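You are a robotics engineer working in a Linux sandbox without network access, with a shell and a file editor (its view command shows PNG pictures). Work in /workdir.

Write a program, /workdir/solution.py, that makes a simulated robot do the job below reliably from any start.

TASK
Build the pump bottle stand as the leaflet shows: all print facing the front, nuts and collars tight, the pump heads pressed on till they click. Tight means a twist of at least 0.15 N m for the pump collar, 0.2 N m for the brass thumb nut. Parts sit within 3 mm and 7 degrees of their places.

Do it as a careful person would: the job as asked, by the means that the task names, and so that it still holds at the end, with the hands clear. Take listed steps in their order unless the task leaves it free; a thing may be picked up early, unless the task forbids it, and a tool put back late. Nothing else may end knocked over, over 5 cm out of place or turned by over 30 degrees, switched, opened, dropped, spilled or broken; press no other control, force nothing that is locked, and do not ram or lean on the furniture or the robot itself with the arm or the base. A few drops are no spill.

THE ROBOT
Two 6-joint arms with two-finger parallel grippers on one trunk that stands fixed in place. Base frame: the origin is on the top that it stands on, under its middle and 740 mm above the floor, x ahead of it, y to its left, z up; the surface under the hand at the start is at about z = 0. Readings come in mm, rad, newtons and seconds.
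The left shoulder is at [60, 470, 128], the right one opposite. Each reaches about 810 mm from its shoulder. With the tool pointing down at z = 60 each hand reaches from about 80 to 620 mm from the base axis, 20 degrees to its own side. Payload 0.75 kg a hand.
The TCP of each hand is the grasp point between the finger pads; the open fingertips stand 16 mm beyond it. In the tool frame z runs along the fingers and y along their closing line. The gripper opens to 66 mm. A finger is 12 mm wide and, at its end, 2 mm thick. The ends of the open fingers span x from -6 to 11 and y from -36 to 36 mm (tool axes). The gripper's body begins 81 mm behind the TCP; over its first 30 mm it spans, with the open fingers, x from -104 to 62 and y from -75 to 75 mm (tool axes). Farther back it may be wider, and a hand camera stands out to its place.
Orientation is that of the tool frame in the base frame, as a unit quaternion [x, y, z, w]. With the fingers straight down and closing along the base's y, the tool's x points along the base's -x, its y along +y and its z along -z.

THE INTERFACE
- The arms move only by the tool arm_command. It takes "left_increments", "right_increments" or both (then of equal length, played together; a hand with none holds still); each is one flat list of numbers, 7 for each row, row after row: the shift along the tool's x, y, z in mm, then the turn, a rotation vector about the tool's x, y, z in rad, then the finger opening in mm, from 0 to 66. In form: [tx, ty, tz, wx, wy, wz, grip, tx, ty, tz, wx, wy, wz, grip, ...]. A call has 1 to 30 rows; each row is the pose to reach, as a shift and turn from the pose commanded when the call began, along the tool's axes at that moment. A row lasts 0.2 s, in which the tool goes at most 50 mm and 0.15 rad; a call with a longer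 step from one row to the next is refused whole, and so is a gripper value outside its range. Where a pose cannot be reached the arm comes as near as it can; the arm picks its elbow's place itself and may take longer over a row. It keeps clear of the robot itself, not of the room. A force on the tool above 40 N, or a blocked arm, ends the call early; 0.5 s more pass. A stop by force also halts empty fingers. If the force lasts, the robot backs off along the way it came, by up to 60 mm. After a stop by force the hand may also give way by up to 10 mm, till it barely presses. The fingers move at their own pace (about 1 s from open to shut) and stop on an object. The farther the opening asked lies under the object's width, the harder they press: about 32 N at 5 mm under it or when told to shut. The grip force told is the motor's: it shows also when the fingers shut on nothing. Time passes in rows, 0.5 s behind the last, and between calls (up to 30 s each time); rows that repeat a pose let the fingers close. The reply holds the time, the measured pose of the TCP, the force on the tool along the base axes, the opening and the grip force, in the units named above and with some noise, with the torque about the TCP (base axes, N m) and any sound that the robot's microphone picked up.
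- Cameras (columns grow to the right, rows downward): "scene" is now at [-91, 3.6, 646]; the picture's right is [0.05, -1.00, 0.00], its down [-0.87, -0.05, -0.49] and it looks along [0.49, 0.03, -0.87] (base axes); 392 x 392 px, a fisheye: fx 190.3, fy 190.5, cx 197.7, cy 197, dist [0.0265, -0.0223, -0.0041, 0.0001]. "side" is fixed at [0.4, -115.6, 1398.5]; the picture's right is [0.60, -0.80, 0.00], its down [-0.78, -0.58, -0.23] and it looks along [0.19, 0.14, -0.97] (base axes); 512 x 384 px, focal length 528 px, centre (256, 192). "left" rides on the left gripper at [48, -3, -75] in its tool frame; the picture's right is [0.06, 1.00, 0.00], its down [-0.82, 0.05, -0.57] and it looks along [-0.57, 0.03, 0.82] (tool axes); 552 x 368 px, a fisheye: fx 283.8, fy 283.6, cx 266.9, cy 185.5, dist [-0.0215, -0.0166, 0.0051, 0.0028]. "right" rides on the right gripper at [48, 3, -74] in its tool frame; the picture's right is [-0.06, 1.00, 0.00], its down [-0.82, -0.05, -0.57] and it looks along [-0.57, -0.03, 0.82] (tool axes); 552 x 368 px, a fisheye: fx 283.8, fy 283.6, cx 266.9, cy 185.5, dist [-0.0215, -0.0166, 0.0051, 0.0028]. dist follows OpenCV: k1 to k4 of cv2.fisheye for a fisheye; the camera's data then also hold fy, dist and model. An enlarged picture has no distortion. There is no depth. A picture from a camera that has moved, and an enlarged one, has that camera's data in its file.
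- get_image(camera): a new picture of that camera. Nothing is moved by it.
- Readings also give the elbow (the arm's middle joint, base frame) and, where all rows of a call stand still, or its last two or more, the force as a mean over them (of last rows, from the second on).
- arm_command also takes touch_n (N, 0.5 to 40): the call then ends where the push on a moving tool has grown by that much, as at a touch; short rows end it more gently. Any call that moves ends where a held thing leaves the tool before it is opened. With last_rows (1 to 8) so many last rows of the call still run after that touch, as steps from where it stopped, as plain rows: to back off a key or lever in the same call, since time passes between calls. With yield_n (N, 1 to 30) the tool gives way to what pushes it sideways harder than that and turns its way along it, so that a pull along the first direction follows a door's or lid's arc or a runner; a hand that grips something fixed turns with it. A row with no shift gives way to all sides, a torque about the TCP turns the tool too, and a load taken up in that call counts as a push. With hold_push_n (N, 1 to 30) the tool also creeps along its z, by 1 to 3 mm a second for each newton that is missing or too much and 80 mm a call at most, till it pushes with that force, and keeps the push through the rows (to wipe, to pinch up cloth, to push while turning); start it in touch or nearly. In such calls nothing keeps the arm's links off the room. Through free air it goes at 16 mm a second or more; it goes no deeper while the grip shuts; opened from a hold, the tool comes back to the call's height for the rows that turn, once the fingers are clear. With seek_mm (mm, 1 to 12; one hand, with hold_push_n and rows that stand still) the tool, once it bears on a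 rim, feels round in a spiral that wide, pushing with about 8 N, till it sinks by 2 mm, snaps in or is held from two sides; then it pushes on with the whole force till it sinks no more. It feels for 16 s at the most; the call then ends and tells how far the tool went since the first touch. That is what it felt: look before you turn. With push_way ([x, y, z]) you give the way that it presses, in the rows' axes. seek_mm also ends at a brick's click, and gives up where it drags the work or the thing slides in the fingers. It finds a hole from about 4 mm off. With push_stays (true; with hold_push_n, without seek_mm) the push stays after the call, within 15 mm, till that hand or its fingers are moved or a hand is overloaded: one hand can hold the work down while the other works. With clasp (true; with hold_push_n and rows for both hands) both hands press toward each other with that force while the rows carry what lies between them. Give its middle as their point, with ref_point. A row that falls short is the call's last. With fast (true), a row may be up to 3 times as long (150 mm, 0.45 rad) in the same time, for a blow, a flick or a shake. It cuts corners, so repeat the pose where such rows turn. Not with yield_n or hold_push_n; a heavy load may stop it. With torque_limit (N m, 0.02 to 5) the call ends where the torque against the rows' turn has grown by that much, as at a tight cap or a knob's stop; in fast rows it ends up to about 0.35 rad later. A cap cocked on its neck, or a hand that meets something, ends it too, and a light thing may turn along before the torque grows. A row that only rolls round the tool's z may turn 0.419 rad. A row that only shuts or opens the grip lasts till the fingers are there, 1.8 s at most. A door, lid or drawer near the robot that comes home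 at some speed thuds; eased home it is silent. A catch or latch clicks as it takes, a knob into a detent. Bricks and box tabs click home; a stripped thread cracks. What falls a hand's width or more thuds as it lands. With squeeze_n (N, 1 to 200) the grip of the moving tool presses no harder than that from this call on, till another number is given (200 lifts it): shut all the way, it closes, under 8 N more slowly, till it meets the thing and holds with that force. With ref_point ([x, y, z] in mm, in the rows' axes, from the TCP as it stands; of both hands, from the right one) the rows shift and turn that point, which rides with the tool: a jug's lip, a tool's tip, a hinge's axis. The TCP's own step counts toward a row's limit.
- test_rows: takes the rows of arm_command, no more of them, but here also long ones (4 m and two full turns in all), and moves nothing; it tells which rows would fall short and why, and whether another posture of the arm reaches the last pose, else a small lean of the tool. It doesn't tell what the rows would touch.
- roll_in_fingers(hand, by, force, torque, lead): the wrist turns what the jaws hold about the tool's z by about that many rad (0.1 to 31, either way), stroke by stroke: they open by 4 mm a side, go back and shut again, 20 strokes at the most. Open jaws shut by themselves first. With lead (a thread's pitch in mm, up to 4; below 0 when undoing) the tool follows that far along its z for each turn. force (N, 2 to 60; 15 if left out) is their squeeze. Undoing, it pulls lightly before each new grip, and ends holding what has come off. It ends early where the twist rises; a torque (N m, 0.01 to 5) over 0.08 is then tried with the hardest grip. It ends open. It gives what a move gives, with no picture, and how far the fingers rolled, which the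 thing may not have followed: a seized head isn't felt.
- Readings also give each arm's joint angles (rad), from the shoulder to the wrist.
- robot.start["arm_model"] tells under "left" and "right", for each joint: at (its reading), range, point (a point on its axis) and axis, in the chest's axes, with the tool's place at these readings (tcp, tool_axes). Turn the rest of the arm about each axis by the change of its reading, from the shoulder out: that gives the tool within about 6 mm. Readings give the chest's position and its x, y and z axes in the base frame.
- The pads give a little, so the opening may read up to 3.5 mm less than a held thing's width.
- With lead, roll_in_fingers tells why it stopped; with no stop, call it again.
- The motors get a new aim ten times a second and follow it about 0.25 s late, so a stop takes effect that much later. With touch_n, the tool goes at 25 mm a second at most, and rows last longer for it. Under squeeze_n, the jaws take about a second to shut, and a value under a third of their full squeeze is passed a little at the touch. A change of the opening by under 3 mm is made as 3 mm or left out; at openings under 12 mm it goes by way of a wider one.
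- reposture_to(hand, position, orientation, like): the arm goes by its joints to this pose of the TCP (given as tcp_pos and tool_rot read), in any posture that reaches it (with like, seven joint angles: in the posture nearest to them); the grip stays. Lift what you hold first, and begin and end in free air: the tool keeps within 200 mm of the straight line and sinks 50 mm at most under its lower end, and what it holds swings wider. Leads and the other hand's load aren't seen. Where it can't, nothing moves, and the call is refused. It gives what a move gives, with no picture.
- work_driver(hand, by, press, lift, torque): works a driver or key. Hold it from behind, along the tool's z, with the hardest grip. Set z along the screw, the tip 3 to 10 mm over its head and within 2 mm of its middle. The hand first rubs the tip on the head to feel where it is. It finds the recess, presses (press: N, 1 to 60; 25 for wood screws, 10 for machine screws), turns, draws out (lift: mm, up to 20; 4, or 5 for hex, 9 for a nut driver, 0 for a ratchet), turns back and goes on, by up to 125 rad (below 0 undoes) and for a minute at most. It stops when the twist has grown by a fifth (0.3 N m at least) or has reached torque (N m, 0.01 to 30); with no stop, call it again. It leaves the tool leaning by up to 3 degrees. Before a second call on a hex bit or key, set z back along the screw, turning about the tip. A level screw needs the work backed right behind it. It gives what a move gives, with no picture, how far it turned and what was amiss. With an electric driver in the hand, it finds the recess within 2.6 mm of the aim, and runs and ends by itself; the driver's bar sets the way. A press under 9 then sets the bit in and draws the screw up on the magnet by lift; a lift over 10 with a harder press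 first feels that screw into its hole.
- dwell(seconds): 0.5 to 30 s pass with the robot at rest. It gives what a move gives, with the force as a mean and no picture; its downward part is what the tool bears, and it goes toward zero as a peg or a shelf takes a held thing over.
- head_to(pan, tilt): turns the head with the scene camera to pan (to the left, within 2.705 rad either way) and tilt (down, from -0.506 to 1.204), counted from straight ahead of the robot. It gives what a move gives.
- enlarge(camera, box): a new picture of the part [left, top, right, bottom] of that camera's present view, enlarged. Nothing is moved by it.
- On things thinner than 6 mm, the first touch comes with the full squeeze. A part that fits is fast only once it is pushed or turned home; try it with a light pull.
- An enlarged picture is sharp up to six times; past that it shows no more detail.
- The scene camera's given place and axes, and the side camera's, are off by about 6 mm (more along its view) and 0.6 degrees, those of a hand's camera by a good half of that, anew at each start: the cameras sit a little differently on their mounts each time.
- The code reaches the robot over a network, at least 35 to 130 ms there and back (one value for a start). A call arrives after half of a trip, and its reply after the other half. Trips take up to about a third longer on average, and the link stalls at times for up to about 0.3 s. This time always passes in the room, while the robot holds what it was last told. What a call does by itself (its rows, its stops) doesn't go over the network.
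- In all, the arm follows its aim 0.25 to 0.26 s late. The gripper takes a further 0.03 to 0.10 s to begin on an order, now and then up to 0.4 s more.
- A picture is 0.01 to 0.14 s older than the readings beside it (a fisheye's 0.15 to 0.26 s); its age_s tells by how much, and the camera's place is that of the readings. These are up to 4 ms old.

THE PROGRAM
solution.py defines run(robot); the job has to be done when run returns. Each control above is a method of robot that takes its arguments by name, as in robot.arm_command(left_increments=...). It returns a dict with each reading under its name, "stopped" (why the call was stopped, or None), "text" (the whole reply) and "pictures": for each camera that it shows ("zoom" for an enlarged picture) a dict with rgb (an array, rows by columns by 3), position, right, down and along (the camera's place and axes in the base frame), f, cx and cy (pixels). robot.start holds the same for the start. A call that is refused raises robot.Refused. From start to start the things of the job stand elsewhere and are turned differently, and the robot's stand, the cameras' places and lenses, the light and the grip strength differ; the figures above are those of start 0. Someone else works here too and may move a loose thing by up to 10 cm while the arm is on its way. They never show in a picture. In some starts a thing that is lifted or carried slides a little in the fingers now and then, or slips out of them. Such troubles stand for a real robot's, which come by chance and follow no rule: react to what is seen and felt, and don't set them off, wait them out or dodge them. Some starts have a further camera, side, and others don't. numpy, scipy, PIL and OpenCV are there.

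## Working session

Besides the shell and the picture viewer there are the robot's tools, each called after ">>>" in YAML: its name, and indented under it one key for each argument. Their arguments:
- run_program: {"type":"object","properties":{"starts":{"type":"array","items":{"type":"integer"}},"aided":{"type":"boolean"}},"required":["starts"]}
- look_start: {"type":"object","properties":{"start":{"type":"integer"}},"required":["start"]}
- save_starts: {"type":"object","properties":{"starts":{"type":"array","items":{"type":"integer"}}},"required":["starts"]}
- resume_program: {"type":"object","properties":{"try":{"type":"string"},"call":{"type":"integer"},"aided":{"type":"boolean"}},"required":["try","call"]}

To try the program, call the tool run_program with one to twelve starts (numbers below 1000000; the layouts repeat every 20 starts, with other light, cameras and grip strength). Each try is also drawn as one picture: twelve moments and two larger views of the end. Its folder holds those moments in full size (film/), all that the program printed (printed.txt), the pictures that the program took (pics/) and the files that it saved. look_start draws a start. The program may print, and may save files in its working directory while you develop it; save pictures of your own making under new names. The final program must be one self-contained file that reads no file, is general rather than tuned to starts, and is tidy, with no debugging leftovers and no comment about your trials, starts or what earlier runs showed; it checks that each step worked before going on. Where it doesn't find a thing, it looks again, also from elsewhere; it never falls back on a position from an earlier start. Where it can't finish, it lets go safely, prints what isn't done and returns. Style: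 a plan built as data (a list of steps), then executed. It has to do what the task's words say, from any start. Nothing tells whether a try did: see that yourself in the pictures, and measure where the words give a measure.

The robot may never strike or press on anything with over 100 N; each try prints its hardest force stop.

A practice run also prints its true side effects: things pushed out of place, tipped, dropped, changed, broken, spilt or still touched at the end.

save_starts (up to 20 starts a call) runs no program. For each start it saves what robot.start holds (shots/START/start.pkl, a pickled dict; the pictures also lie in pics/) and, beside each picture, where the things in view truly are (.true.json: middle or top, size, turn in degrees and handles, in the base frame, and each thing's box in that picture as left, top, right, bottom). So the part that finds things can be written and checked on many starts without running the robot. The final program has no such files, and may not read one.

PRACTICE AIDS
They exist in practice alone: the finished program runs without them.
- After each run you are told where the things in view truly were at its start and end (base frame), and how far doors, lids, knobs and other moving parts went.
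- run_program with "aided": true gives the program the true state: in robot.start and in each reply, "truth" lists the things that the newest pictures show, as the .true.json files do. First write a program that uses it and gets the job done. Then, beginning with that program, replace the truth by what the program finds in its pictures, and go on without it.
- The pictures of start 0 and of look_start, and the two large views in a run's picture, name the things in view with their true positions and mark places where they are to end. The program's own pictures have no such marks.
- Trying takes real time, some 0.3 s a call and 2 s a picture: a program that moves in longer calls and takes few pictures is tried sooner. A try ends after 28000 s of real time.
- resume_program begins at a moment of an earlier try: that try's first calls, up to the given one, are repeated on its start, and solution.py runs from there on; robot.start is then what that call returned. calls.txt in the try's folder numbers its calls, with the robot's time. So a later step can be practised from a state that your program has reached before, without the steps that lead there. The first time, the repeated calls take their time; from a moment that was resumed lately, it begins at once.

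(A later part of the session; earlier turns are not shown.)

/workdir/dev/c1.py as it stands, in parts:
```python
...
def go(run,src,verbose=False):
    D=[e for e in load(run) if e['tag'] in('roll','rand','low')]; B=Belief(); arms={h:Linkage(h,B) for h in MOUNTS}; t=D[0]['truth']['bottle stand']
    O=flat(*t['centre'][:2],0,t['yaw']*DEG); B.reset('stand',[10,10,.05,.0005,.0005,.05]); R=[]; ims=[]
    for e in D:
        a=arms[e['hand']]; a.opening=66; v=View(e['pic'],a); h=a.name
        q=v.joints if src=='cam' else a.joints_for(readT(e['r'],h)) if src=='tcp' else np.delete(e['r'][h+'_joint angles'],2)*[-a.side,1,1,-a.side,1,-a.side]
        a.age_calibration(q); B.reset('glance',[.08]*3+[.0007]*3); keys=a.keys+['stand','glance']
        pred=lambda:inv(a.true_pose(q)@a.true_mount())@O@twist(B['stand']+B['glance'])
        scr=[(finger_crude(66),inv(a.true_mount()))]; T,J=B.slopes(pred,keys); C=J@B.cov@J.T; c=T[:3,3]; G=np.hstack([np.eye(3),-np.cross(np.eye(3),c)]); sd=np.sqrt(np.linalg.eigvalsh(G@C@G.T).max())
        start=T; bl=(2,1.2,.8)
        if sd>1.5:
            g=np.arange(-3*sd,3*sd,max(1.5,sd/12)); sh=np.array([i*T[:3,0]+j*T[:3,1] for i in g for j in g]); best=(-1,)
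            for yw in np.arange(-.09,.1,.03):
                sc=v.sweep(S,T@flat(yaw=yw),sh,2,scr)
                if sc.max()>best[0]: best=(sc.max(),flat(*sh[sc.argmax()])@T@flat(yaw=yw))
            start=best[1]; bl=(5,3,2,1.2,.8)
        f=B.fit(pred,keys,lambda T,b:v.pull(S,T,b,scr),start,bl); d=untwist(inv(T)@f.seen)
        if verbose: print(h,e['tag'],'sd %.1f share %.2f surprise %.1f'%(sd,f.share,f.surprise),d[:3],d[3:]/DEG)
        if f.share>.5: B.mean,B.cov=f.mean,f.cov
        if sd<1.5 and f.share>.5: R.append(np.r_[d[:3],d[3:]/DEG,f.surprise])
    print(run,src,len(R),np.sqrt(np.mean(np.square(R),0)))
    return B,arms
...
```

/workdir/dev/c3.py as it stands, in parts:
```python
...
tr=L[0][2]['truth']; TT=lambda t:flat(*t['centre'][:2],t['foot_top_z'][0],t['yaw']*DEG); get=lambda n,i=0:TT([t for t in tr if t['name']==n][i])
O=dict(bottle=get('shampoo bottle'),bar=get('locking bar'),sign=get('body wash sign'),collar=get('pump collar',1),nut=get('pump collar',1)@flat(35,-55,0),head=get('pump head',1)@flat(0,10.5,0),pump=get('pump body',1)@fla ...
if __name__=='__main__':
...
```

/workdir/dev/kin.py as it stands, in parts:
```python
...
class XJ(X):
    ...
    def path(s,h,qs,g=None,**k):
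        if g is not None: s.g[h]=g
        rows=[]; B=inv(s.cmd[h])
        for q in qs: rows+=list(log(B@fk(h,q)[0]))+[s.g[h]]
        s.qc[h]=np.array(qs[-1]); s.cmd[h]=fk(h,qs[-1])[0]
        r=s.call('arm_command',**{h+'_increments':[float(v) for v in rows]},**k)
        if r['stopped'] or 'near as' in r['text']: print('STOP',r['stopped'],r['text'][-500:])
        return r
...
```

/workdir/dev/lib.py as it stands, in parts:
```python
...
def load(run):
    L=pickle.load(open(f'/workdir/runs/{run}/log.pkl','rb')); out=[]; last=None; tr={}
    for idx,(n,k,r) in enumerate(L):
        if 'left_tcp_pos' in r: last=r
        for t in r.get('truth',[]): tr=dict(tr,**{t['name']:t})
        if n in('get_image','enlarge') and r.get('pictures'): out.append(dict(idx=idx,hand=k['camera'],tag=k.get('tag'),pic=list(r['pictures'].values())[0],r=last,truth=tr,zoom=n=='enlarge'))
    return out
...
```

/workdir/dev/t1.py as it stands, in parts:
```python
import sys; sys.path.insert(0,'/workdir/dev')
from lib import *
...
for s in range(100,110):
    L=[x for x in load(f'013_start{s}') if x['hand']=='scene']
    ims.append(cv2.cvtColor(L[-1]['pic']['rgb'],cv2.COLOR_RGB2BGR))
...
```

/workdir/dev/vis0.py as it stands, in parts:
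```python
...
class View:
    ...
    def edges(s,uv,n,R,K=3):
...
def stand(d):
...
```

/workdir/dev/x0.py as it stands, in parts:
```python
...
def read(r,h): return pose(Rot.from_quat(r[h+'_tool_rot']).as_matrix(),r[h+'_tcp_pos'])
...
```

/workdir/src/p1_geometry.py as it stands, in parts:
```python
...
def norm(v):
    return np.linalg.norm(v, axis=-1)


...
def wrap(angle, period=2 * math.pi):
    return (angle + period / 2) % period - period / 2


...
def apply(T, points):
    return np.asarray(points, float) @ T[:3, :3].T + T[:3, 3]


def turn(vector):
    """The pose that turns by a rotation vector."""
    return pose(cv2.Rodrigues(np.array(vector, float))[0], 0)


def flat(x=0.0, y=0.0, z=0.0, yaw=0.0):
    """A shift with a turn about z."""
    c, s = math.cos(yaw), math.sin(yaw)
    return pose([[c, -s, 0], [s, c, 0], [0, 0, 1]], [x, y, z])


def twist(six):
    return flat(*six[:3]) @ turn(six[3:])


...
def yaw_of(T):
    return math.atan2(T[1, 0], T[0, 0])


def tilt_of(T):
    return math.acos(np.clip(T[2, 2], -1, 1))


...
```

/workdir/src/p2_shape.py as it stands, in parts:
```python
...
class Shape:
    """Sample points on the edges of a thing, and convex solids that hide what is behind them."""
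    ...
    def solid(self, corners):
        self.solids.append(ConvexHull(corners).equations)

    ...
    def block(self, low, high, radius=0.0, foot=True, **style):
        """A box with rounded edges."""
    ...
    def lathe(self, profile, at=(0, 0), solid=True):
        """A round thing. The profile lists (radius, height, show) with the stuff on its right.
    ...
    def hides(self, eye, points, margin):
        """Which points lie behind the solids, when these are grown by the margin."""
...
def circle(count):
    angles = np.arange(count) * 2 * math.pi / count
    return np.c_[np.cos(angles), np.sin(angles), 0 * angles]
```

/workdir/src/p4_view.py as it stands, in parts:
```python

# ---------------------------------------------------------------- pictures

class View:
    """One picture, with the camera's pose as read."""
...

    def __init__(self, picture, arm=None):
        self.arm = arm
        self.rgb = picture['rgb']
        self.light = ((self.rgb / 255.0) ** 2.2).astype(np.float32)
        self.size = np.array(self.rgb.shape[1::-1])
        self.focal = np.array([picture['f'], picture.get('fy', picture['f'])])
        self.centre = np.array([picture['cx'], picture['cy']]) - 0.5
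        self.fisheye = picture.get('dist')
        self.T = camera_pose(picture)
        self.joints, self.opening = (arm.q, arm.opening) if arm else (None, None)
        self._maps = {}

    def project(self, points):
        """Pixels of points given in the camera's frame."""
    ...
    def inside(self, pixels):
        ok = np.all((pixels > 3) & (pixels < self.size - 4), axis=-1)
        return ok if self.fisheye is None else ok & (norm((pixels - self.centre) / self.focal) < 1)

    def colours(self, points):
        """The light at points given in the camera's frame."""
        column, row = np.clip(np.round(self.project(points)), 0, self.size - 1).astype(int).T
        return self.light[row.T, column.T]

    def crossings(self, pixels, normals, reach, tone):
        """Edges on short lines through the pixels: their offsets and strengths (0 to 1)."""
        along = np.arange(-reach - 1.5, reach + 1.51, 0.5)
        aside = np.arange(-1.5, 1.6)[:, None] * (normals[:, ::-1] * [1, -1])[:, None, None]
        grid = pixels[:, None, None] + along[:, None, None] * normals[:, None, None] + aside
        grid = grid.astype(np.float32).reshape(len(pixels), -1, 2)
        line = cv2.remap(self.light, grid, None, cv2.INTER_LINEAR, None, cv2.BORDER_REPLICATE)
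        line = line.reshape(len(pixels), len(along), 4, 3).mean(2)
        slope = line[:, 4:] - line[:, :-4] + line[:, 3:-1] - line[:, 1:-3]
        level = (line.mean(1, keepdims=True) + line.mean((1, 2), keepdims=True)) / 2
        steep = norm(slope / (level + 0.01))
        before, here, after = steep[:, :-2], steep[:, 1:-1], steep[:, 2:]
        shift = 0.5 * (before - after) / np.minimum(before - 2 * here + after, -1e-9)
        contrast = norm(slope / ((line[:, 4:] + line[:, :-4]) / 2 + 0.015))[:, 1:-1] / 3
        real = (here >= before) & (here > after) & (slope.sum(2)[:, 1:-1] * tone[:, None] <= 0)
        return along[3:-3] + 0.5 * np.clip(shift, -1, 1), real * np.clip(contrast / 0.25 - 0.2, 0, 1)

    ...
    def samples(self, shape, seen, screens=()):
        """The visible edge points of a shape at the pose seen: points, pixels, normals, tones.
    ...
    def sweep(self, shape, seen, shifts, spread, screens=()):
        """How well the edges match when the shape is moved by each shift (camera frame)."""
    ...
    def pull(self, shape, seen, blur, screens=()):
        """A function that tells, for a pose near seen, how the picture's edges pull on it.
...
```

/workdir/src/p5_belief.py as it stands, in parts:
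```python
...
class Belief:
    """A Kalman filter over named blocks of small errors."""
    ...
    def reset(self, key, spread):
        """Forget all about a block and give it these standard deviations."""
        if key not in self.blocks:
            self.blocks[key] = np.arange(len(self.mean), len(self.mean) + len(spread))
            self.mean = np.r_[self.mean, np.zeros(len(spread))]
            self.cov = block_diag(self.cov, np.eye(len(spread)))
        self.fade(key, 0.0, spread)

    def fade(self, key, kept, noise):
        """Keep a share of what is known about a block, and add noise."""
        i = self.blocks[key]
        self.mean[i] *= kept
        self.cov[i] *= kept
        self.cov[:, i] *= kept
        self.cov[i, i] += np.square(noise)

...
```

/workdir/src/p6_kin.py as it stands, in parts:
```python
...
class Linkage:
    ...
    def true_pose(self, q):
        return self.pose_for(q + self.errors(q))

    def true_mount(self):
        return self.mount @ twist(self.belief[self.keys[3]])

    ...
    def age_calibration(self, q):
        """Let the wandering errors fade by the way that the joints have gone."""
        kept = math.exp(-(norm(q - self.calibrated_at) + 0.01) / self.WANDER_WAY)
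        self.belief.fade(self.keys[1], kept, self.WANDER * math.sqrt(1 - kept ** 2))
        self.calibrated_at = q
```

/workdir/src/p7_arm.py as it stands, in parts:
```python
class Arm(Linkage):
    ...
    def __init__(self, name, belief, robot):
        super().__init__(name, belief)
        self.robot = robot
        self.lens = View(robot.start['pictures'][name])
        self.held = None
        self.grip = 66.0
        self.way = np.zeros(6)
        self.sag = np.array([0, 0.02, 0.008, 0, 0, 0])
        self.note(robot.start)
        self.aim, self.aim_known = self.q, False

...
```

View /workdir/pics/t.png

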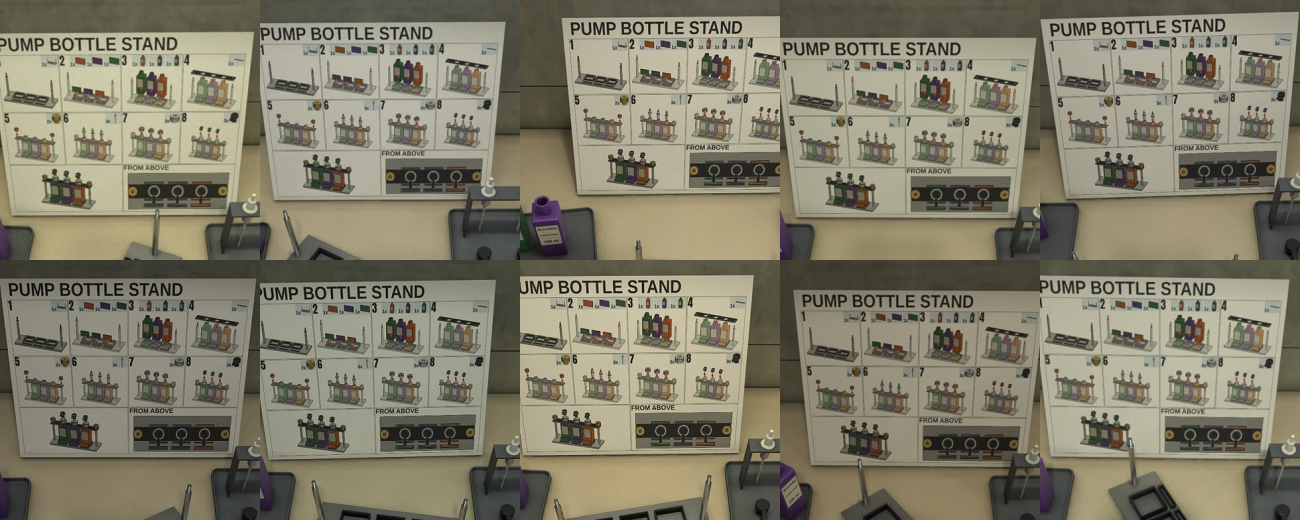

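View /workdir/pics/t2.png

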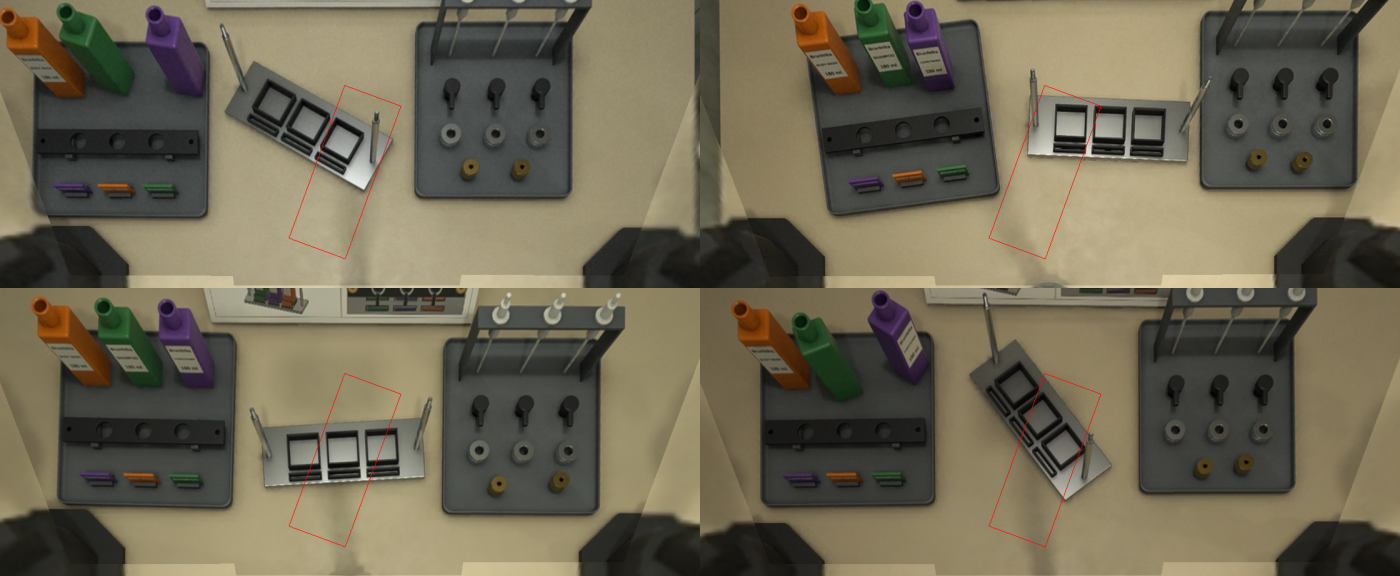

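```bash
cd /workdir; cat > src/p3_parts.py <<'E'


# ---------------------------------------------------------------- the parts
# Each part has its origin in the middle of its foot (the pump: under its flange), front at -y.

PITCH, POST_X, SLOT_Y = 62.0, 118.0, -38.0
PLATE_TOP, POCKET_TOP, SLOT_TOP, STUD_FOOT, STUD_TOP = 8.0, 22.0, 16.0, 108.0, 124.0
TRAY_FLOOR, RACK_TOP, FINGER_END = 4.0, 106.0, 16.0
POST = [(0, STUD_TOP, ''), (1.9, STUD_TOP, 'c'), (2.85, STUD_TOP - 1.5, '|'),
        (2.85, STUD_FOOT + 1, ''), (5, STUD_FOOT, '|'), (5, 20, '')]
NUT = [(3.4, 0, ''), (3.4, 21.2, 'c'), (4.2, 22, 'c'), (12.2, 22, 'c'), (12.7, 21.4, 'c|'),
       (12.7, 8.1, 'o'), (7, 8.1, '|'), (7, 0, 'o'), (0, 0, '')]
COLLAR = [(6.95, 14, ''), (6.95, 16.2, 'c'), (7.75, 17, 'c'), (15.45, 17, 'c'),
          (15.9, 16.35, 'c|'), (15.9, 0, 'o'), (0, 0, '')]
PUMP = [(0, 32.3, ''), (2.5, 32.3, 'c'), (3, 31.8, 'o|'), (3, 20.2, ''), (6.5, 20.2, 'c|'),
        (6.5, 2, ''), (12, 2, 'c|'), (12, 0, 'o'), (7.4, 0, '|'), (7.4, -25, ''), (2, -35, '|'),
        (2, -100, '')]
HEAD = [(0, 25, ''), (11, 25, 'c'), (12.5, 23.5, 'c|'), (12.5, 14.4, 'o'), (8, 14.4, '|'),
        (8, 0, 'o'), (0, 0, '')]
NECK = [(8.45, 100, ''), (8.45, 121, 'c'), (9.45, 122, ''), (11.7, 122, ''), (12, 121.7, 'o|'),
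        (12, 100, '')]


def grid(*axes):
    return np.array(list(itertools.product(*axes)), float)


def round_shape(profile, step=1.5):
    shape = Shape(step)
    shape.lathe(profile)
    return shape


def stand_shape():
    shape = Shape(step=4)
    shape.rim(PLATE_TOP * Z, 128.7, 47.0, cut=2)
    shape.box([-130, -48, 0], [130, 48, PLATE_TOP])
    for x in (-PITCH, 0, PITCH):
        for y, a, b, top in ((0, 25.6, 25.6, POCKET_TOP), (SLOT_Y, 26.5, 5.5, SLOT_TOP)):
            shape.rim(np.array([x, y, top]), a, b, cut=2, crease=False, tone=-1)
            for side in (1, -1):
                shape.box([x - a, y + side * b, 8], [x + a, y + side * (b - 3), top - 1])
                shape.box([x + side * a, y - b, 8], [x + side * (a - 3), y + b, top - 1])
        shape.rim(np.array([x, 0, POCKET_TOP - 1.3]), 22.55, 22.55, out=-1, cut=3, crease=False,
                  tone=-1)
    for x in (-POST_X, POST_X):
        shape.lathe(POST, at=(x, 0))
    return shape


def sign_shape():
    shape = Shape(step=1.5)
    shape.block([-23, -2, 0], [23, 2, 26], 0.4)
    return shape


def bottle_shape():
    shape = Shape(step=3)
    shape.block([-22, -22, 0], [22, 22, 100], 4.7, crease=False)
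    shape.step = 1.5
    shape.lathe(NECK)
    return shape


def bar_shape():
    shape = Shape(step=4)
    shape.block([-128, -19, 0], [128, 19, 5])
    shape.step = 2.5
    for x, r in ((-POST_X, 4.45), (-PITCH, 13.3), (0, 13.3), (PITCH, 13.3), (POST_X, 4.45)):
        shape.lathe([(r, 0, ''), (r, 5, 'c'), (r + 1, 5, '')], at=(x, 0))
    return shape


def head_shape():
    shape = round_shape(HEAD)
    shape.block([-4, -34, 17], [4, -8, 24], 1.7, crease=False)
    return shape


def rack_shape():
    shape = Shape()
    shape.box([-108, -17, RACK_TOP - 3], [108, 17, RACK_TOP])
    for side in (1, -1):
        shape.box([side * 108, -17, 0], [side * 103, 17, RACK_TOP])
    return shape


def finger_edges(opening):
    """The outline of the finger ends, in the tool's frame."""
    shape = Shape(step=1.5)
    for side in (1, -1):
        y = side * (opening / 2 - 0.18)
        near, far = np.array([8.46, y, 15.74]), np.array([-1.64, y, 15.74])
        back = near + 1.7 * side * Y
        shape.line(near, far, Z, -side * Y, tone=-1)
        shape.line(far, far + 30 * np.array([-0.36, 0.10 * side, -1]), -X, -side * Y, tone=-1)
        shape.line(near, back, Z, X, tone=-1)
        shape.line(back, back + 35 * np.array([0.19, 0.47 * side, -1]), X, side * Y, tone=-1)
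    return shape


def finger_solids(opening):
    """What the fingers hide, in the tool's frame."""
    shape = Shape()
    wedge = np.vstack([grid((-1.6, 8.5), (0, 1.7), [FINGER_END]), grid((-22, 19), (5.5, 28), [-40])])
    for side, corners in itertools.product((1, -1), (wedge, grid((-30, 27), (7, 45), (-75, -36)))):
        shape.solid((corners + opening / 2 * Y) * [1, side, 1])
    return shape


def gripper_points(opening):
    """Points on the fingers and on the face of the gripper's body, in the tool's frame."""
    back = np.arange(0, 90, 4.0)[:, None, None]
    ends = grid((-1.6, 3.5, 8.5), (0, 1.7), [FINGER_END])
    slopes = grid((-0.36, 0, 0.19), (0.1, 0.47), [-1])
    finger = (ends + back * slopes).reshape(-1, 3) + opening / 2 * Y
    body = grid(np.linspace(-104, 62, 22), np.linspace(-75, 75, 20), [-81])
    return np.vstack([finger, finger * [1, -1, 1], body])


Kind = namedtuple('Kind', 'shape period core share', defaults=(0, None, 0.5))
Kind.__doc__ = """A part's shape, the turn after which that repeats (0: round), points inside it
at which its colour shows, and the share of its edges that a picture has to confirm."""

STAND = Kind(stand_shape(), 2 * math.pi, grid((-86, -38, -24, 24, 38, 86), (-24, 24), [19]))
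STUD = Kind(round_shape(POST[:3] + [(2.85, STUD_FOOT + 5, '')], 0.7))
RACK = Kind(rack_shape())
SIGN = Kind(sign_shape(), math.pi, grid((-19, -10, 0, 10, 19), [0], (12, 23)))
BOTTLE = Kind(bottle_shape(), math.pi / 2, grid((-15, 0, 15), (-15, 0, 15), (8, 94)))
BAR = Kind(bar_shape(), math.pi, grid((-105, -85, -31, 31, 85, 105), (-13, 13), [3]))
THUMB_NUT = Kind(round_shape(NUT), 0, 9 * circle(10) + 19 * Z)
PUMP_BODY = Kind(round_shape(PUMP), 0, np.vstack([9 * circle(6) + Z, grid([0], [0], (8, 16, 26))]))
PUMP_COLLAR = Kind(round_shape(COLLAR, 2), 0, 12 * circle(10) + 15 * Z)
PUMP_HEAD = Kind(head_shape(), 2 * math.pi,
                 np.vstack([7 * circle(6) + 21 * Z, grid([0], (-18, -24, -30), [21])]))

# The ranges of hue (degrees), saturation and brightness (1: the picture's bright parts).
COLOURS = {'green': ((85, 170), (0.3, 1), (0.1, 9)), 'purple': ((245, 315), (0.25, 1), (0.1, 9)),
           'orange': ((5, 35), (0.6, 1), (0.2, 9)), 'brass': ((35, 62), (0.5, 1), (0.15, 9)),
           'white': ((0, 360), (0, 0.3), (0.7, 9)), 'steel': ((0, 360), (0, 0.3), (0.35, 9)),
           'black': ((0, 360), (0, 1), (0, 0.33))}
E
python3 - <<'E'
import re
p='/workdir/src/p4_view.py'; s=open(p).read()
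old=s[s.index("    def colours(self, points):"):s.index("    def crossings(")]
new='''    def shows(self, colour, points):
        """Whether the picture has that colour at points given in the camera's frame."""
        if colour not in self._maps:
            hsv = cv2.cvtColor(cv2.blur(self.rgb, (3, 3)).astype(np.float32), cv2.COLOR_RGB2HSV)
            hsv[..., 2] /= np.percentile(hsv[..., 2], 90)
            low, high = np.array(COLOURS[colour]).T
            self._maps[colour] = np.all((hsv >= low) & (hsv <= high), axis=2)
        pixels = self.project(points)
        index = np.clip(pixels + 0.5, 0, self.size - 1).astype(int)
        return self._maps[colour][index[..., 1], index[..., 0]] & self.inside(pixels)

'''
s=s.replace(old,new); open(p,'w').write(s)
E
cat > src/p8_world.py <<'E'


# ---------------------------------------------------------------- finding things

class Thing:
    """A thing whose pose is tracked: in the room, in a hand or on the stand."""

    def __init__(self, name, kind, belief, colour=None):
        self.name, self.kind, self.belief, self.colour = name, kind, belief, colour
        self.parent, self.base = None, None

    def spread(self, side, height, tilt, yaw):
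        return np.array([side, side, height, tilt * DEG, tilt * DEG,
                         yaw * DEG if self.kind.period else 0.0])

    def put(self, T, doubt, parent=None):
        """Start anew from a pose in the parent's frame.

        The doubt gives standard deviations: aside and in height (mm), of tilt and yaw (degrees).
        """
        self.base, self.parent = T, parent
        self.belief.reset(self, self.spread(*doubt))

    def loosen(self, *doubt):
        """Allow that it has moved by about so much."""
        self.belief.fade(self, 1.0, self.spread(*doubt))

    @property
    def local(self):
        return self.base @ twist(self.belief[self])

    @property
    def T(self):
        if isinstance(self.parent, Arm):
            return self.parent.tool @ self.local
        return self.parent.T @ self.local if self.parent else self.local


class Eyes:
    """Takes pictures and draws from them what they tell about things and arms."""

    def __init__(self, robot, belief, things):
        self.robot, self.belief, self.things = robot, belief, things
        self.lenses = {name: View(picture, name)
                       for name, picture in robot.start['pictures'].items()}
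        for name in ('scene', 'side'):
            belief.reset(name, [5, 5, 8] + [0.008] * 3)

    def turn_head(self, pan, tilt):
        self.robot.head_to(pan=pan, tilt=tilt)
        self.lenses['scene'] = self.picture('scene')

    def picture(self, camera, points=None, arm=None):
        """A picture, enlarged to hold these points (camera frame) where that helps."""
        lens = self.lenses[camera]
        if points is not None:
            pixels = np.clip(lens.project(points), 0, lens.size)
            low, high = pixels.min(0), pixels.max(0)
            size = max((high - low).max() + 8, lens.size[0] / (4 if arm else 6))
            if size < 0.8 * lens.size[1]:
                corner = np.clip((low + high - size) / 2, 0, lens.size - size)
                box = [int(v) for v in np.r_[corner, np.floor(corner) + size]]
                reply = self.robot.enlarge(camera=camera, box=box)
                return View(reply['pictures']['zoom'], camera, arm)
        return View(self.robot.get_image(camera=camera)['pictures'][camera], camera, arm)

    def overview(self, camera, middle, half):
        """A fixed camera's picture of the room around a point."""
        points = np.array(middle) + half * circle(4)
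        return self.picture(camera, apply(inv(self.lenses[camera].T), points))

    def camera(self, view):
        if view.arm:
            return view.arm.true_pose(view.joints) @ view.arm.true_mount()
        return view.T @ twist(self.belief[view.name])

    def screens(self, view, thing):
        """The fingers and the other known things, as the view has them."""
        to_camera = inv(self.camera(view))
        found = [(other.kind.shape, to_camera @ other.T) for other in self.things
                 if other is not thing and other.base is not None]
        if view.arm:
            found.append((finger_solids(view.opening), inv(view.arm.true_mount())))
        return found

    def gauge_fingers(self, arm):
        """Learn from the finger ends where the camera sits on the hand."""
        shape = finger_edges(arm.opening)
        view = self.picture(arm.name, apply(inv(arm.mount), shape.edges[:, :3]), arm)
        fit = self.match(view, shape, lambda: inv(arm.true_mount()), arm.keys[3:], ())
        return self.accept(fit, 0.6)

    def shoot(self, arm, points, margin=5.0):
        """A hand's picture of these points in the room."""
        arm.age_calibration(arm.q)
        points = apply(inv(arm.tool @ arm.true_mount()), points)
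        around = margin * np.vstack([np.eye(3), -np.eye(3)])[:, None]
        return self.picture(arm.name, (points + around).reshape(-1, 3), arm)

    def look(self, arm, thing, margin=8.0):
        """Measure a thing in a new picture of a hand; gives the view if it matched."""
        view = self.shoot(arm, apply(thing.T, thing.kind.shape.edges[:, :3]), margin)
        return view if self.measure(view, thing) else None

    def measure(self, view, thing):
        """Match a thing near where it is believed to be, and keep the result if it is good."""
        return self.accept(self.try_fit(view, thing), thing.kind.share)

    def try_fit(self, view, thing):
        arm = view.arm
        if arm and thing.parent is arm:
            keys, predict = [arm.keys[3], thing], lambda: inv(arm.true_mount()) @ thing.local
        else:
            keys = (arm.keys if arm else [view.name]) + [thing]
            keys += [thing.parent] * isinstance(thing.parent, Thing)
            predict = lambda: inv(self.camera(view)) @ thing.T
        return self.match(view, thing.kind.shape, predict, keys, self.screens(view, thing))

    def accept(self, fit, share):
        good = fit is not None and fit.share >= share and fit.surprise < 6
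        if good:
            self.belief.mean, self.belief.cov = fit.mean, fit.cov
        return good

    def match(self, view, shape, nominal, keys, screens):
        belief = self.belief
        belief.reset('glance', [0.08 if view.arm else 0.8] * 3 + [0.001] * 3)

        def predict():
            return nominal() @ twist(belief['glance'])

        keys = keys + ['glance']
        seen, slopes = belief.slopes(predict, keys)
        points = view.samples(shape, seen, screens)[0]
        if len(points) < 15:
            return None
        points = apply(seen, points)
        scale = view.focal[0] / np.median(points[:, 2] if view.fisheye is None else norm(points))
        fine = max(0.8, 0.14 * scale)
        start, step = self.rough(view, shape, seen, slopes @ belief.cov @ slopes.T, points, scale,
                                 screens)
        blurs = [*np.geomspace(max(2.5 * fine, 1.5 * step), fine, 4), fine]
        return belief.fit(predict, keys, lambda T, blur: view.pull(shape, T, blur, screens),
                          start, blurs)

    @staticmethod
    def rough(view, shape, seen, cov, points, scale, screens):
        """The best pose on a grid over the most uncertain shifts and turn, and its step (px)."""
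        middle = points.mean(0)
        at_middle = np.hstack([np.eye(3), np.cross(np.eye(3), middle).T])
        shift_cov = at_middle @ cov @ at_middle.T
        to_pixels = (view.project(middle + 0.01 * np.eye(3)) - view.project(middle)).T / 0.01
        pixel_cov = to_pixels @ shift_cov @ to_pixels.T
        reach = 3.5 * math.sqrt(np.linalg.eigvalsh(pixel_cov)[-1])
        spins, axes = np.linalg.eigh(cov[3:, 3:])
        swing, lever = 2.5 * math.sqrt(spins[-1]), scale * norm(points - middle).max()
        if max(reach, swing * lever) < 4:
            return seen, 0.0
        step = max(1.5, reach / 25)
        line = np.arange(-int(reach / step), int(reach / step) + 1) * step
        offsets = grid(line, line)
        weighted = offsets @ np.linalg.inv(pixel_cov)
        distance = (weighted * offsets).sum(1)
        shifts = (weighted @ to_pixels @ shift_cov)[distance < 13]
        count = min(10, int(swing * lever / (2 * step)))
        best, best_score = seen, -1.0
        for angle in np.arange(-count, count + 1) * swing / max(count, 1):
            turned = flat(*middle) @ turn(angle * axes[:, -1]) @ flat(*-middle) @ seen
            scores = view.sweep(shape, turned, shifts, math.ceil(step), screens)
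            scores -= 0.004 * (distance[distance < 13] + angle ** 2 / spins[-1])
            if scores.max() > best_score:
                best, best_score = flat(*shifts[scores.argmax()]) @ turned, scores.max()
        return best, step

    def candidates(self, view, thing, rest):
        """Scored poses on the table at which the thing, resting in the pose rest, may be seen."""
        kind, to_camera = thing.kind, inv(self.camera(view))
        places = grid(np.arange(70, 530, 3), np.arange(-600, 600, 3), [0])
        middles = apply(to_camera, places + apply(rest, kind.core.mean(0)))
        places = places[view.inside(view.project(middles)) & (middles[:, 2] > 0)]
        period = kind.period if tilt_of(rest) < 0.1 else 2 * math.pi
        size = norm(apply(rest, kind.shape.edges[:, :3])[:, :2]).max()
        found = []
        for yaw in np.linspace(0, period, max(1, round(period * size / 6)), endpoint=False):
            T = flat(yaw=yaw) @ rest
            near = places
            for part in np.array_split(apply(T, kind.core), 2):
                share = view.shows(thing.colour, apply(to_camera, near[:, None] + part)).mean(1)
                near = near[share > 0.45]
            cells = np.floor(near / 120) @ [1, 100, 0]
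            for cell in np.unique(cells):
                spots = near[cells == cell]
                middle = spots.mean(0)
                scores = view.sweep(kind.shape, to_camera @ flat(*middle) @ T,
                                    (spots - middle) @ to_camera[:3, :3].T, 2)
                for i in np.argsort(-scores)[:12]:
                    found.append((scores[i], view, flat(*spots[i]) @ T))
        return found

    def find(self, views, thing, rests, doubt):
        """Search the views for a thing at places that no other known thing takes."""
        thing.base = None
        core = thing.kind.core
        taken = [apply(other.T, other.kind.core.mean(0)) for other in self.things
                 if other.base is not None and other.kind.core is not None]
        found = [c for view in views for rest in rests for c in self.candidates(view, thing, rest)]
        tried, best = [], None
        for _, view, T in sorted(found, key=lambda c: -c[0]):
            ends = apply(T, core[[0, -1]])
            if (any(norm(apply(T, core.mean(0)) - place) < 18 for place in taken)
                    or any(norm(ends - other).max() < 20 for other in tried)):
                continue
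            tried.append(ends)
            thing.put(T, doubt)
            fit = self.try_fit(view, thing)
            if fit and fit.surprise < 6:
                colour = view.shows(thing.colour, apply(fit.seen, core)).mean()
                worth = fit.share + 0.3 * colour
                if colour > 0.5 and (best is None or worth > best[0]):
                    best = worth, view, T
            if len(tried) == 5:
                break
        if best:
            thing.put(best[2], doubt)
            if self.measure(best[1], thing):
                return best[1]
        thing.base = None
        return None
E
python3 - <<'E'
p='/workdir/src/p4_view.py'; s=open(p).read()
s=s.replace("""    def __init__(self, picture, arm=None):
        self.arm = arm
""","""    def __init__(self, picture, name, arm=None):
        self.name, self.arm = name, arm
""")
open(p,'w').write(s)
p='/workdir/src/p7_arm.py'; s=open(p).read()
s=s.replace("        self.lens = View(robot.start['pictures'][name])\n","")
open(p,'w').write(s)
E
cat > dev/d1.py <<'E'
import sys; sys.path.insert(0,'/workdir/dev')
from lib import *
class R: pass
SPEC=[('bottle stand',STAND,'black',0),('locking bar',BAR,'black',15)]+[(f'{n} {k}',K,c,4) for k,K in(('bottle',BOTTLE),('sign',SIGN)) for n,c in(('shampoo','green'),('conditioner','purple'),('body wash','orange'))]+[('pump body',PUMP_BODY,'white',106)]*3+[('nut',THUMB_NUT,'brass',4)]*2+[('pump head',PUMP_HEAD,'black',4)]*3+[('pump collar',PUMP_COLLAR,'steel',4)]*3
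cam=sys.argv[1]
for s in map(int,sys.argv[2:]):
    run=f'013_start{s}'; r=R(); r.start=pickle.load(open(f'runs/{run}/log.pkl','rb'))[0][2]; tr=r.start['truth']
    views=[View(x['pic'],cam) for x in load(run) if x['hand']==cam and x['zoom']][:3]
    if not views: continue
    B=Belief(); things=[]; E=Eyes(r,B,things); out=[]; t0=time.time()
    acc=E.accept
    def A(fit,share): E.last=fit; return acc(fit,share)
    E.accept=A
    for n,K,c,z in SPEC:
        t=Thing(n,K,B,c); things.append(t); t1=time.time(); E.last=None
        v=E.find(views,t,[flat(z=z)],(3,.3,.1,4))
        if not v: out.append(f'{n}:MISS {E.last and round(E.last.share,2)}'); continue
        cands=[x for x in tr if x['name']==n]; p=apply(t.T,[0,-10.5*(K is PUMP_HEAD),0])
        if cands:
            x=min(cands,key=lambda x:norm(np.array(x['centre'][:2])-p[:2])); d=norm(np.array(x['centre'][:2])-p[:2]); dy=wrap(yaw_of(t.T)-x['yaw']*DEG,K.period)/DEG if K.period else 0
        else: d=dy=0
        out.append(f'{n.split()[-1][:3]} {E.last.share:.2f}'+(f' BAD {d:.0f} {dy:.0f}' if d>16 or abs(dy)>4 else ''))
    print(s,f'{time.time()-t0:.0f}s',' | '.join(out))
E
python3 dev/d1.py scene 100 101 102 103 104 > /tmp/a.txt 2>&1 & python3 dev/d1.py scene 105 106 107 108 109 > /tmp/b.txt 2>&1; wait; cat /tmp/a.txt /tmp/b.txt
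```

```text
100 38s sta 0.99 | bar 0.94 | bot 0.92 | bot 0.96 | bot 0.96 | sig 0.95 | sig 0.99 | sig 0.98 | bod 0.96 | bod 0.91 | bod 0.89 | nut 0.98 | nut 0.98 | hea 0.84 BAD 71 -0 | hea 0.85 | hea 0.81 | col 0.99 | col 0.97 | col 0.95
101 39s sta 0.99 | bar 0.93 | bot 0.94 | bot 0.93 | bot 0.99 BAD 9 -4 | sig 0.93 | sig 0.91 | sig 0.97 | bod 0.96 | bod 0.93 | bod 0.91 | nut 1.00 | nut 0.99 | hea 0.89 | hea 0.87 | hea 0.84 BAD 78 0 | col 0.99 | col 0.96 | col 0.92
102 41s sta 0.99 | bar 0.96 | bot 0.95 | bot 0.97 | bot 0.98 | sig 0.99 BAD 6 6 | sig 1.00 BAD 203 -1 | sig 1.00 BAD 237 -65 | bod 0.91 | bod 0.89 | bod 0.91 | nut 0.98 | nut 0.97 | hea 0.89 | hea 0.87 | hea 0.85 BAD 67 0 | col 0.97 | col 0.97 | col 0.94
103 40s sta 0.98 | bar 0.96 | bot 0.97 | bot 0.96 | bot 0.98 | sig 0.94 | sig 0.98 | sig 0.93 | bod 0.93 | bod 0.91 | bod 0.93 BAD 16 0 | nut 0.99 | nut 0.97 | hea 0.85 | hea 0.84 | hea 0.82 BAD 78 0 | col 0.99 | col 0.98 | col 0.84 BAD 17 0
104 38s sta 0.99 | bar 0.96 | bot 0.94 | bot 0.97 | bot 0.96 | sig 0.88 | sig 0.98 BAD 246 -66 | sig 0.95 | bod 0.95 | bod 0.90 | bod 0.89 | nut 1.00 | nut 0.98 | hea 0.87 | hea 0.84 | hea 0.83 BAD 76 0 | col 0.97 | col 0.96 | col 0.95
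105 40s sta 0.99 BAD 19 -0 | bar 0.95 BAD 18 -1 | bot 0.94 BAD 21 -0 | bot 0.96 BAD 20 -1 | bot 0.98 BAD 19 -2 | sig 0.88 BAD 171 16 | sig 0.97 BAD 17 -1 | sig 0.98 BAD 16 -1 | bod 0.95 BAD 22 0 | bod 0.95 BAD 23 0 | bod 0.96 BAD 22 0 | nut 0.98 | nut 0.98 | hea 0.88 BAD 22 -0 | hea 0.84 BAD 24 -1 | hea 0.81 BAD 75 -14 | col 1.00 BAD 24 0 | col 0.99 BAD 23 0 | col 0.89 BAD 25 0
106 39s sta 0.99 | bar 0.97 | bot 0.96 | bot 0.96 | bot 0.99 | sig 0.91 | sig 0.91 | sig 0.92 | bod 0.96 | bod 0.95 | bod 0.92 | nut 0.99 | nut 0.97 | hea 0.89 | hea 0.85 | hea 0.84 BAD 70 1 | col 0.98 | col 0.98 | col 0.94
107 38s sta 0.99 | bar 0.97 | bot 0.95 | bot 0.98 | bot 0.98 | sig 0.91 | sig 0.93 | sig 0.97 | bod 0.92 | bod 0.94 | bod 0.93 | nut 0.99 | nut 0.98 | hea 0.92 | hea 0.91 | hea 0.83 BAD 59 -13 | col 1.00 | col 0.99 | col 0.92
108 39s sta 0.98 BAD 27 0 | bar 0.94 BAD 28 -0 | bot 0.87 BAD 29 1 | bot 0.91 BAD 28 1 | bot 0.98 BAD 29 -2 | sig 0.90 BAD 26 1 | sig 0.91 BAD 28 -1 | sig 0.90 BAD 27 -1 | bod 0.95 BAD 25 0 | bod 0.95 BAD 25 0 | bod 0.95 BAD 25 0 | nut 0.99 | nut 0.98 | hea 0.82 BAD 25 1 | hea 0.80 BAD 60 -14 | hea 0.77 BAD 25 1 | col 0.99 BAD 25 0 | col 0.99 BAD 25 0 | col 0.87 BAD 25 0
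109 38s sta 0.99 | bar 0.95 | bot 0.93 | bot 0.96 | bot 0.95 | sig 0.85 | sig 0.80 | sig 0.86 | bod 0.95 | bod 0.93 | bod 0.93 | nut 0.97 | nut 0.97 | hea 0.89 | hea 0.86 BAD 56 -14 | hea 0.84 | col 0.99 | col 0.94 | col 0.80 BAD 16 0
```

```bash
cd /workdir; python3 - <<'E'
p='/workdir/src/p8_world.py'; s=open(p).read()
s=s.replace("belief.reset(name, [5, 5, 8] + [0.008] * 3)","belief.reset(name, [6, 6, 8] + [0.018] * 3)")
old=s[s.index("    def find(self"):]
new='''    def find(self, views, thing, rests, doubt):
        """Search the views for a thing where they show no other known thing."""
        thing.base, core = None, thing.kind.core
        found = [c for view in views for rest in rests for c in self.candidates(view, thing, rest)]
        tried, best = [], None
        for score, view, T in sorted(found, key=lambda c: -c[0]):
            points = apply(T, core)
            if any(norm(points - other).max() < 20 for other in tried):
                continue
            if self.covered(view, thing, points, 3.0).mean() > 0.4:
                continue
            tried.append(points)
            thing.put(T, doubt)
            fit = self.try_fit(view, thing)
            if fit and fit.surprise < 6:
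                colour = view.shows(thing.colour, apply(fit.seen, core)).mean()
                worth = fit.share + 0.3 * colour + 0.5 * score
                if colour > 0.5 and (best is None or worth > best[0]):
                    best = worth, view, T
            if len(tried) == 5:
                break
        if best:
            thing.put(best[2], doubt)
            if self.measure(best[1], thing):
                return best[1]
        thing.base = None
        return None

    def covered(self, view, thing, points, margin):
        """Which points in the room the view has inside or behind something else."""
        points = apply(inv(self.camera(view)), points)
        hidden = ~view.inside(view.project(points))
        for shape, T in self.screens(view, thing):
            hidden |= shape.hides(inv(T)[:3, 3], apply(inv(T), points), margin)
        return hidden
'''
s=s.replace(old,new); open(p,'w').write(s)
p='/workdir/dev/d1.py'; s=open(p).read()
s=s.replace("if d>16 or abs(dy)>4 else ''","if (d>32 and not(K is PUMP_HEAD and d<100)) or abs(dy)>4 and d<32 else ''").replace("{dy:.0f}'","{dy:.0f} {p.round()}'")
open(p,'w').write(s)
E
python3 dev/d1.py scene 102 104 105 > /tmp/a.txt 2>&1 & python3 dev/d1.py side 100 101 102 103 104 105 106 107 108 109 > /tmp/b.txt 2>&1; wait; cat /tmp/a.txt /tmp/b.txt
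```

```text
102 43s sta 0.97 BAD 10 -179 [316. -93.  -0.] | bar 0.96 | bot 0.94 | bot 0.96 | bot 0.98 | sig 0.99 BAD 8 6 [239. 156.   4.] | sig 0.96 BAD 8 5 [221. 294.   4.] | sig 0.97 BAD 7 5 [230. 225.   4.] | bod 0.94 | bod 0.91 | bod 0.92 | nut 0.98 | nut 0.97 | hea 0.89 | hea 0.85 | hea 0.84 BAD 12 -14 [ 375. -365.    4.] | col 0.97 | col 0.97 | col 0.94
104 41s sta 0.99 | bar 0.96 | bot 0.92 | bot 0.97 | bot 0.95 | sig 0.88 | sig 0.85 | sig 0.93 | bod 0.94 | bod 0.91 | bod 0.89 | nut 1.00 | nut 0.98 | hea 0.86 | hea 0.84 | hea 0.84 | col 0.97 | col 0.94 | col 0.96
105 42s sta 0.99 | bar 0.95 | bot 0.95 | bot 0.96 | bot 0.98 | sig 0.91 | sig 0.96 | sig 0.98 | bod 0.94 | bod 0.95 | bod 0.96 | nut 0.98 | nut 0.98 | hea 0.88 | hea 0.83 | hea 0.81 | col 1.00 | col 0.99 | col 0.90
100 33s bottle stand:MISS None | bar 0.99 | bot 0.97 | bot 0.96 | bot 0.98 | sig 1.00 | sig 0.97 | sig 0.93 | bod 0.97 | bod 0.95 | bod 0.93 | nut 0.99 | nut 1.00 | hea 0.98 | hea 0.94 | hea 0.81 BAD 513 51 [271. 325.   4.] | col 1.00 | col 1.00 | col 0.99
101 29s sta 1.00 | bar 0.99 | bot 1.00 | bot 0.96 | body wash bottle:MISS None | sig 0.97 | sig 1.00 | sig 0.97 | bod 0.96 | bod 0.68 BAD 278 0 [262.  64. 106.] | bod 0.67 BAD 270 0 [245.  36. 106.] | nut 0.98 | nut:MISS None | hea 0.93 | hea 0.67 BAD 603 -38 [283. 447.   4.] | hea 0.71 BAD 540 -31 [281. 384.   4.] | col 0.98 | col 1.00 | col 0.99
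102 35s bottle stand:MISS None | bar 0.96 | bot 0.94 | bot 0.96 | bot 0.98 | sig 1.00 | sig 1.00 | sig 1.00 | bod 1.00 | bod 0.99 | bod 0.98 | nut:MISS None | nut:MISS None | hea 0.84 BAD 480 -114 [305. 176.   4.] | hea 0.85 BAD 604 -113 [289. 299.   4.] | hea 0.76 BAD 522 90 [292. 217.   4.] | col 1.00 | col 1.00 | col 1.00
103 40s sta 1.00 | bar 0.98 | bot 0.94 | bot 0.91 BAD 25 5 [375. 270.   4.] | bot 0.95 | sig 0.90 | sig 0.90 | sig 0.82 BAD 24 12 [196. 353.   4.] | bod 0.97 | bod 0.96 | bod 0.95 | nut 0.97 | nut 0.97 | hea 0.90 | hea 0.89 | hea 0.88 BAD 623 -39 [263. 421.   4.] | col 0.99 | col 0.98 | col 0.98
104 30s bottle stand:MISS None | bar 1.00 | bot 0.92 | bot 0.91 | bot 0.95 | sig 0.80 BAD 2 7 [251. 253.   4.] | sig 0.99 | sig 0.90 | bod 0.95 | bod 0.93 | bod 0.93 | nut 0.98 | nut 0.95 | hea 0.93 | hea 0.92 | hea 0.91 | col 1.00 | col 0.99 | col 0.98
105 41s sta 0.98 | bar 0.54 BAD 614 -2 [ 471. -262.   15.] | shampoo bottle:MISS None | bot 0.68 BAD 16 -40 [398. 261.   4.] | bot 0.91 | sig 0.90 | sig 0.92 | sig 0.90 | bod 0.67 BAD 388 0 [518. 180. 106.] | bod 0.68 BAD 400 0 [518. 192. 106.] | bod 0.67 | nut 0.97 | nut 0.97 | hea 0.93 | hea 0.94 | hea 0.92 | col 0.99 | col 1.00 | col 1.00
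106 34s sta 1.00 | bar 0.97 | bot 0.93 | bot 0.98 | bot 0.97 | sig 0.99 | sig 0.99 | sig 0.97 | bod 1.00 | bod 0.98 | bod 0.93 | nut:MISS None | nut:MISS None | hea 0.73 BAD 539 -59 [310. 337.   4.] | hea 0.72 BAD 461 53 [308. 258.   4.] | hea 0.66 BAD 582 123 [322. 380.   4.] | col 1.00 | col 0.98 | col 1.00
107 37s sta 1.00 | bar 1.00 | bot 0.98 | bot 0.94 | bot 0.97 | sig 1.00 | sig 0.99 | sig 0.98 | bod 0.95 | bod 0.94 | bod 0.96 | nut 1.00 | nut 0.99 | hea 0.97 | hea 0.93 | hea 0.90 | col 0.99 | col 1.00 | col 0.98
108 36s sta 1.00 | bar 0.99 | bot 0.94 | bot 0.97 | bot 0.94 | sig 1.00 | sig 1.00 | sig 0.94 | bod 0.95 | bod 0.96 | bod 0.95 | nut 1.00 | nut 1.00 | hea 0.97 | hea 0.97 | hea 0.94 | col 1.00 | col 1.00 | col 0.98
109 39s sta 1.00 | bar 0.99 | bot 0.98 | bot 0.98 | bot 0.97 | sig 0.99 | sig 0.99 | sig 0.95 | bod 0.96 | bod 0.94 | bod 0.94 | nut 0.99 | nut 1.00 | hea 0.96 | hea 0.95 | hea 0.94 | col 1.00 | col 1.00 | col 1.00
```

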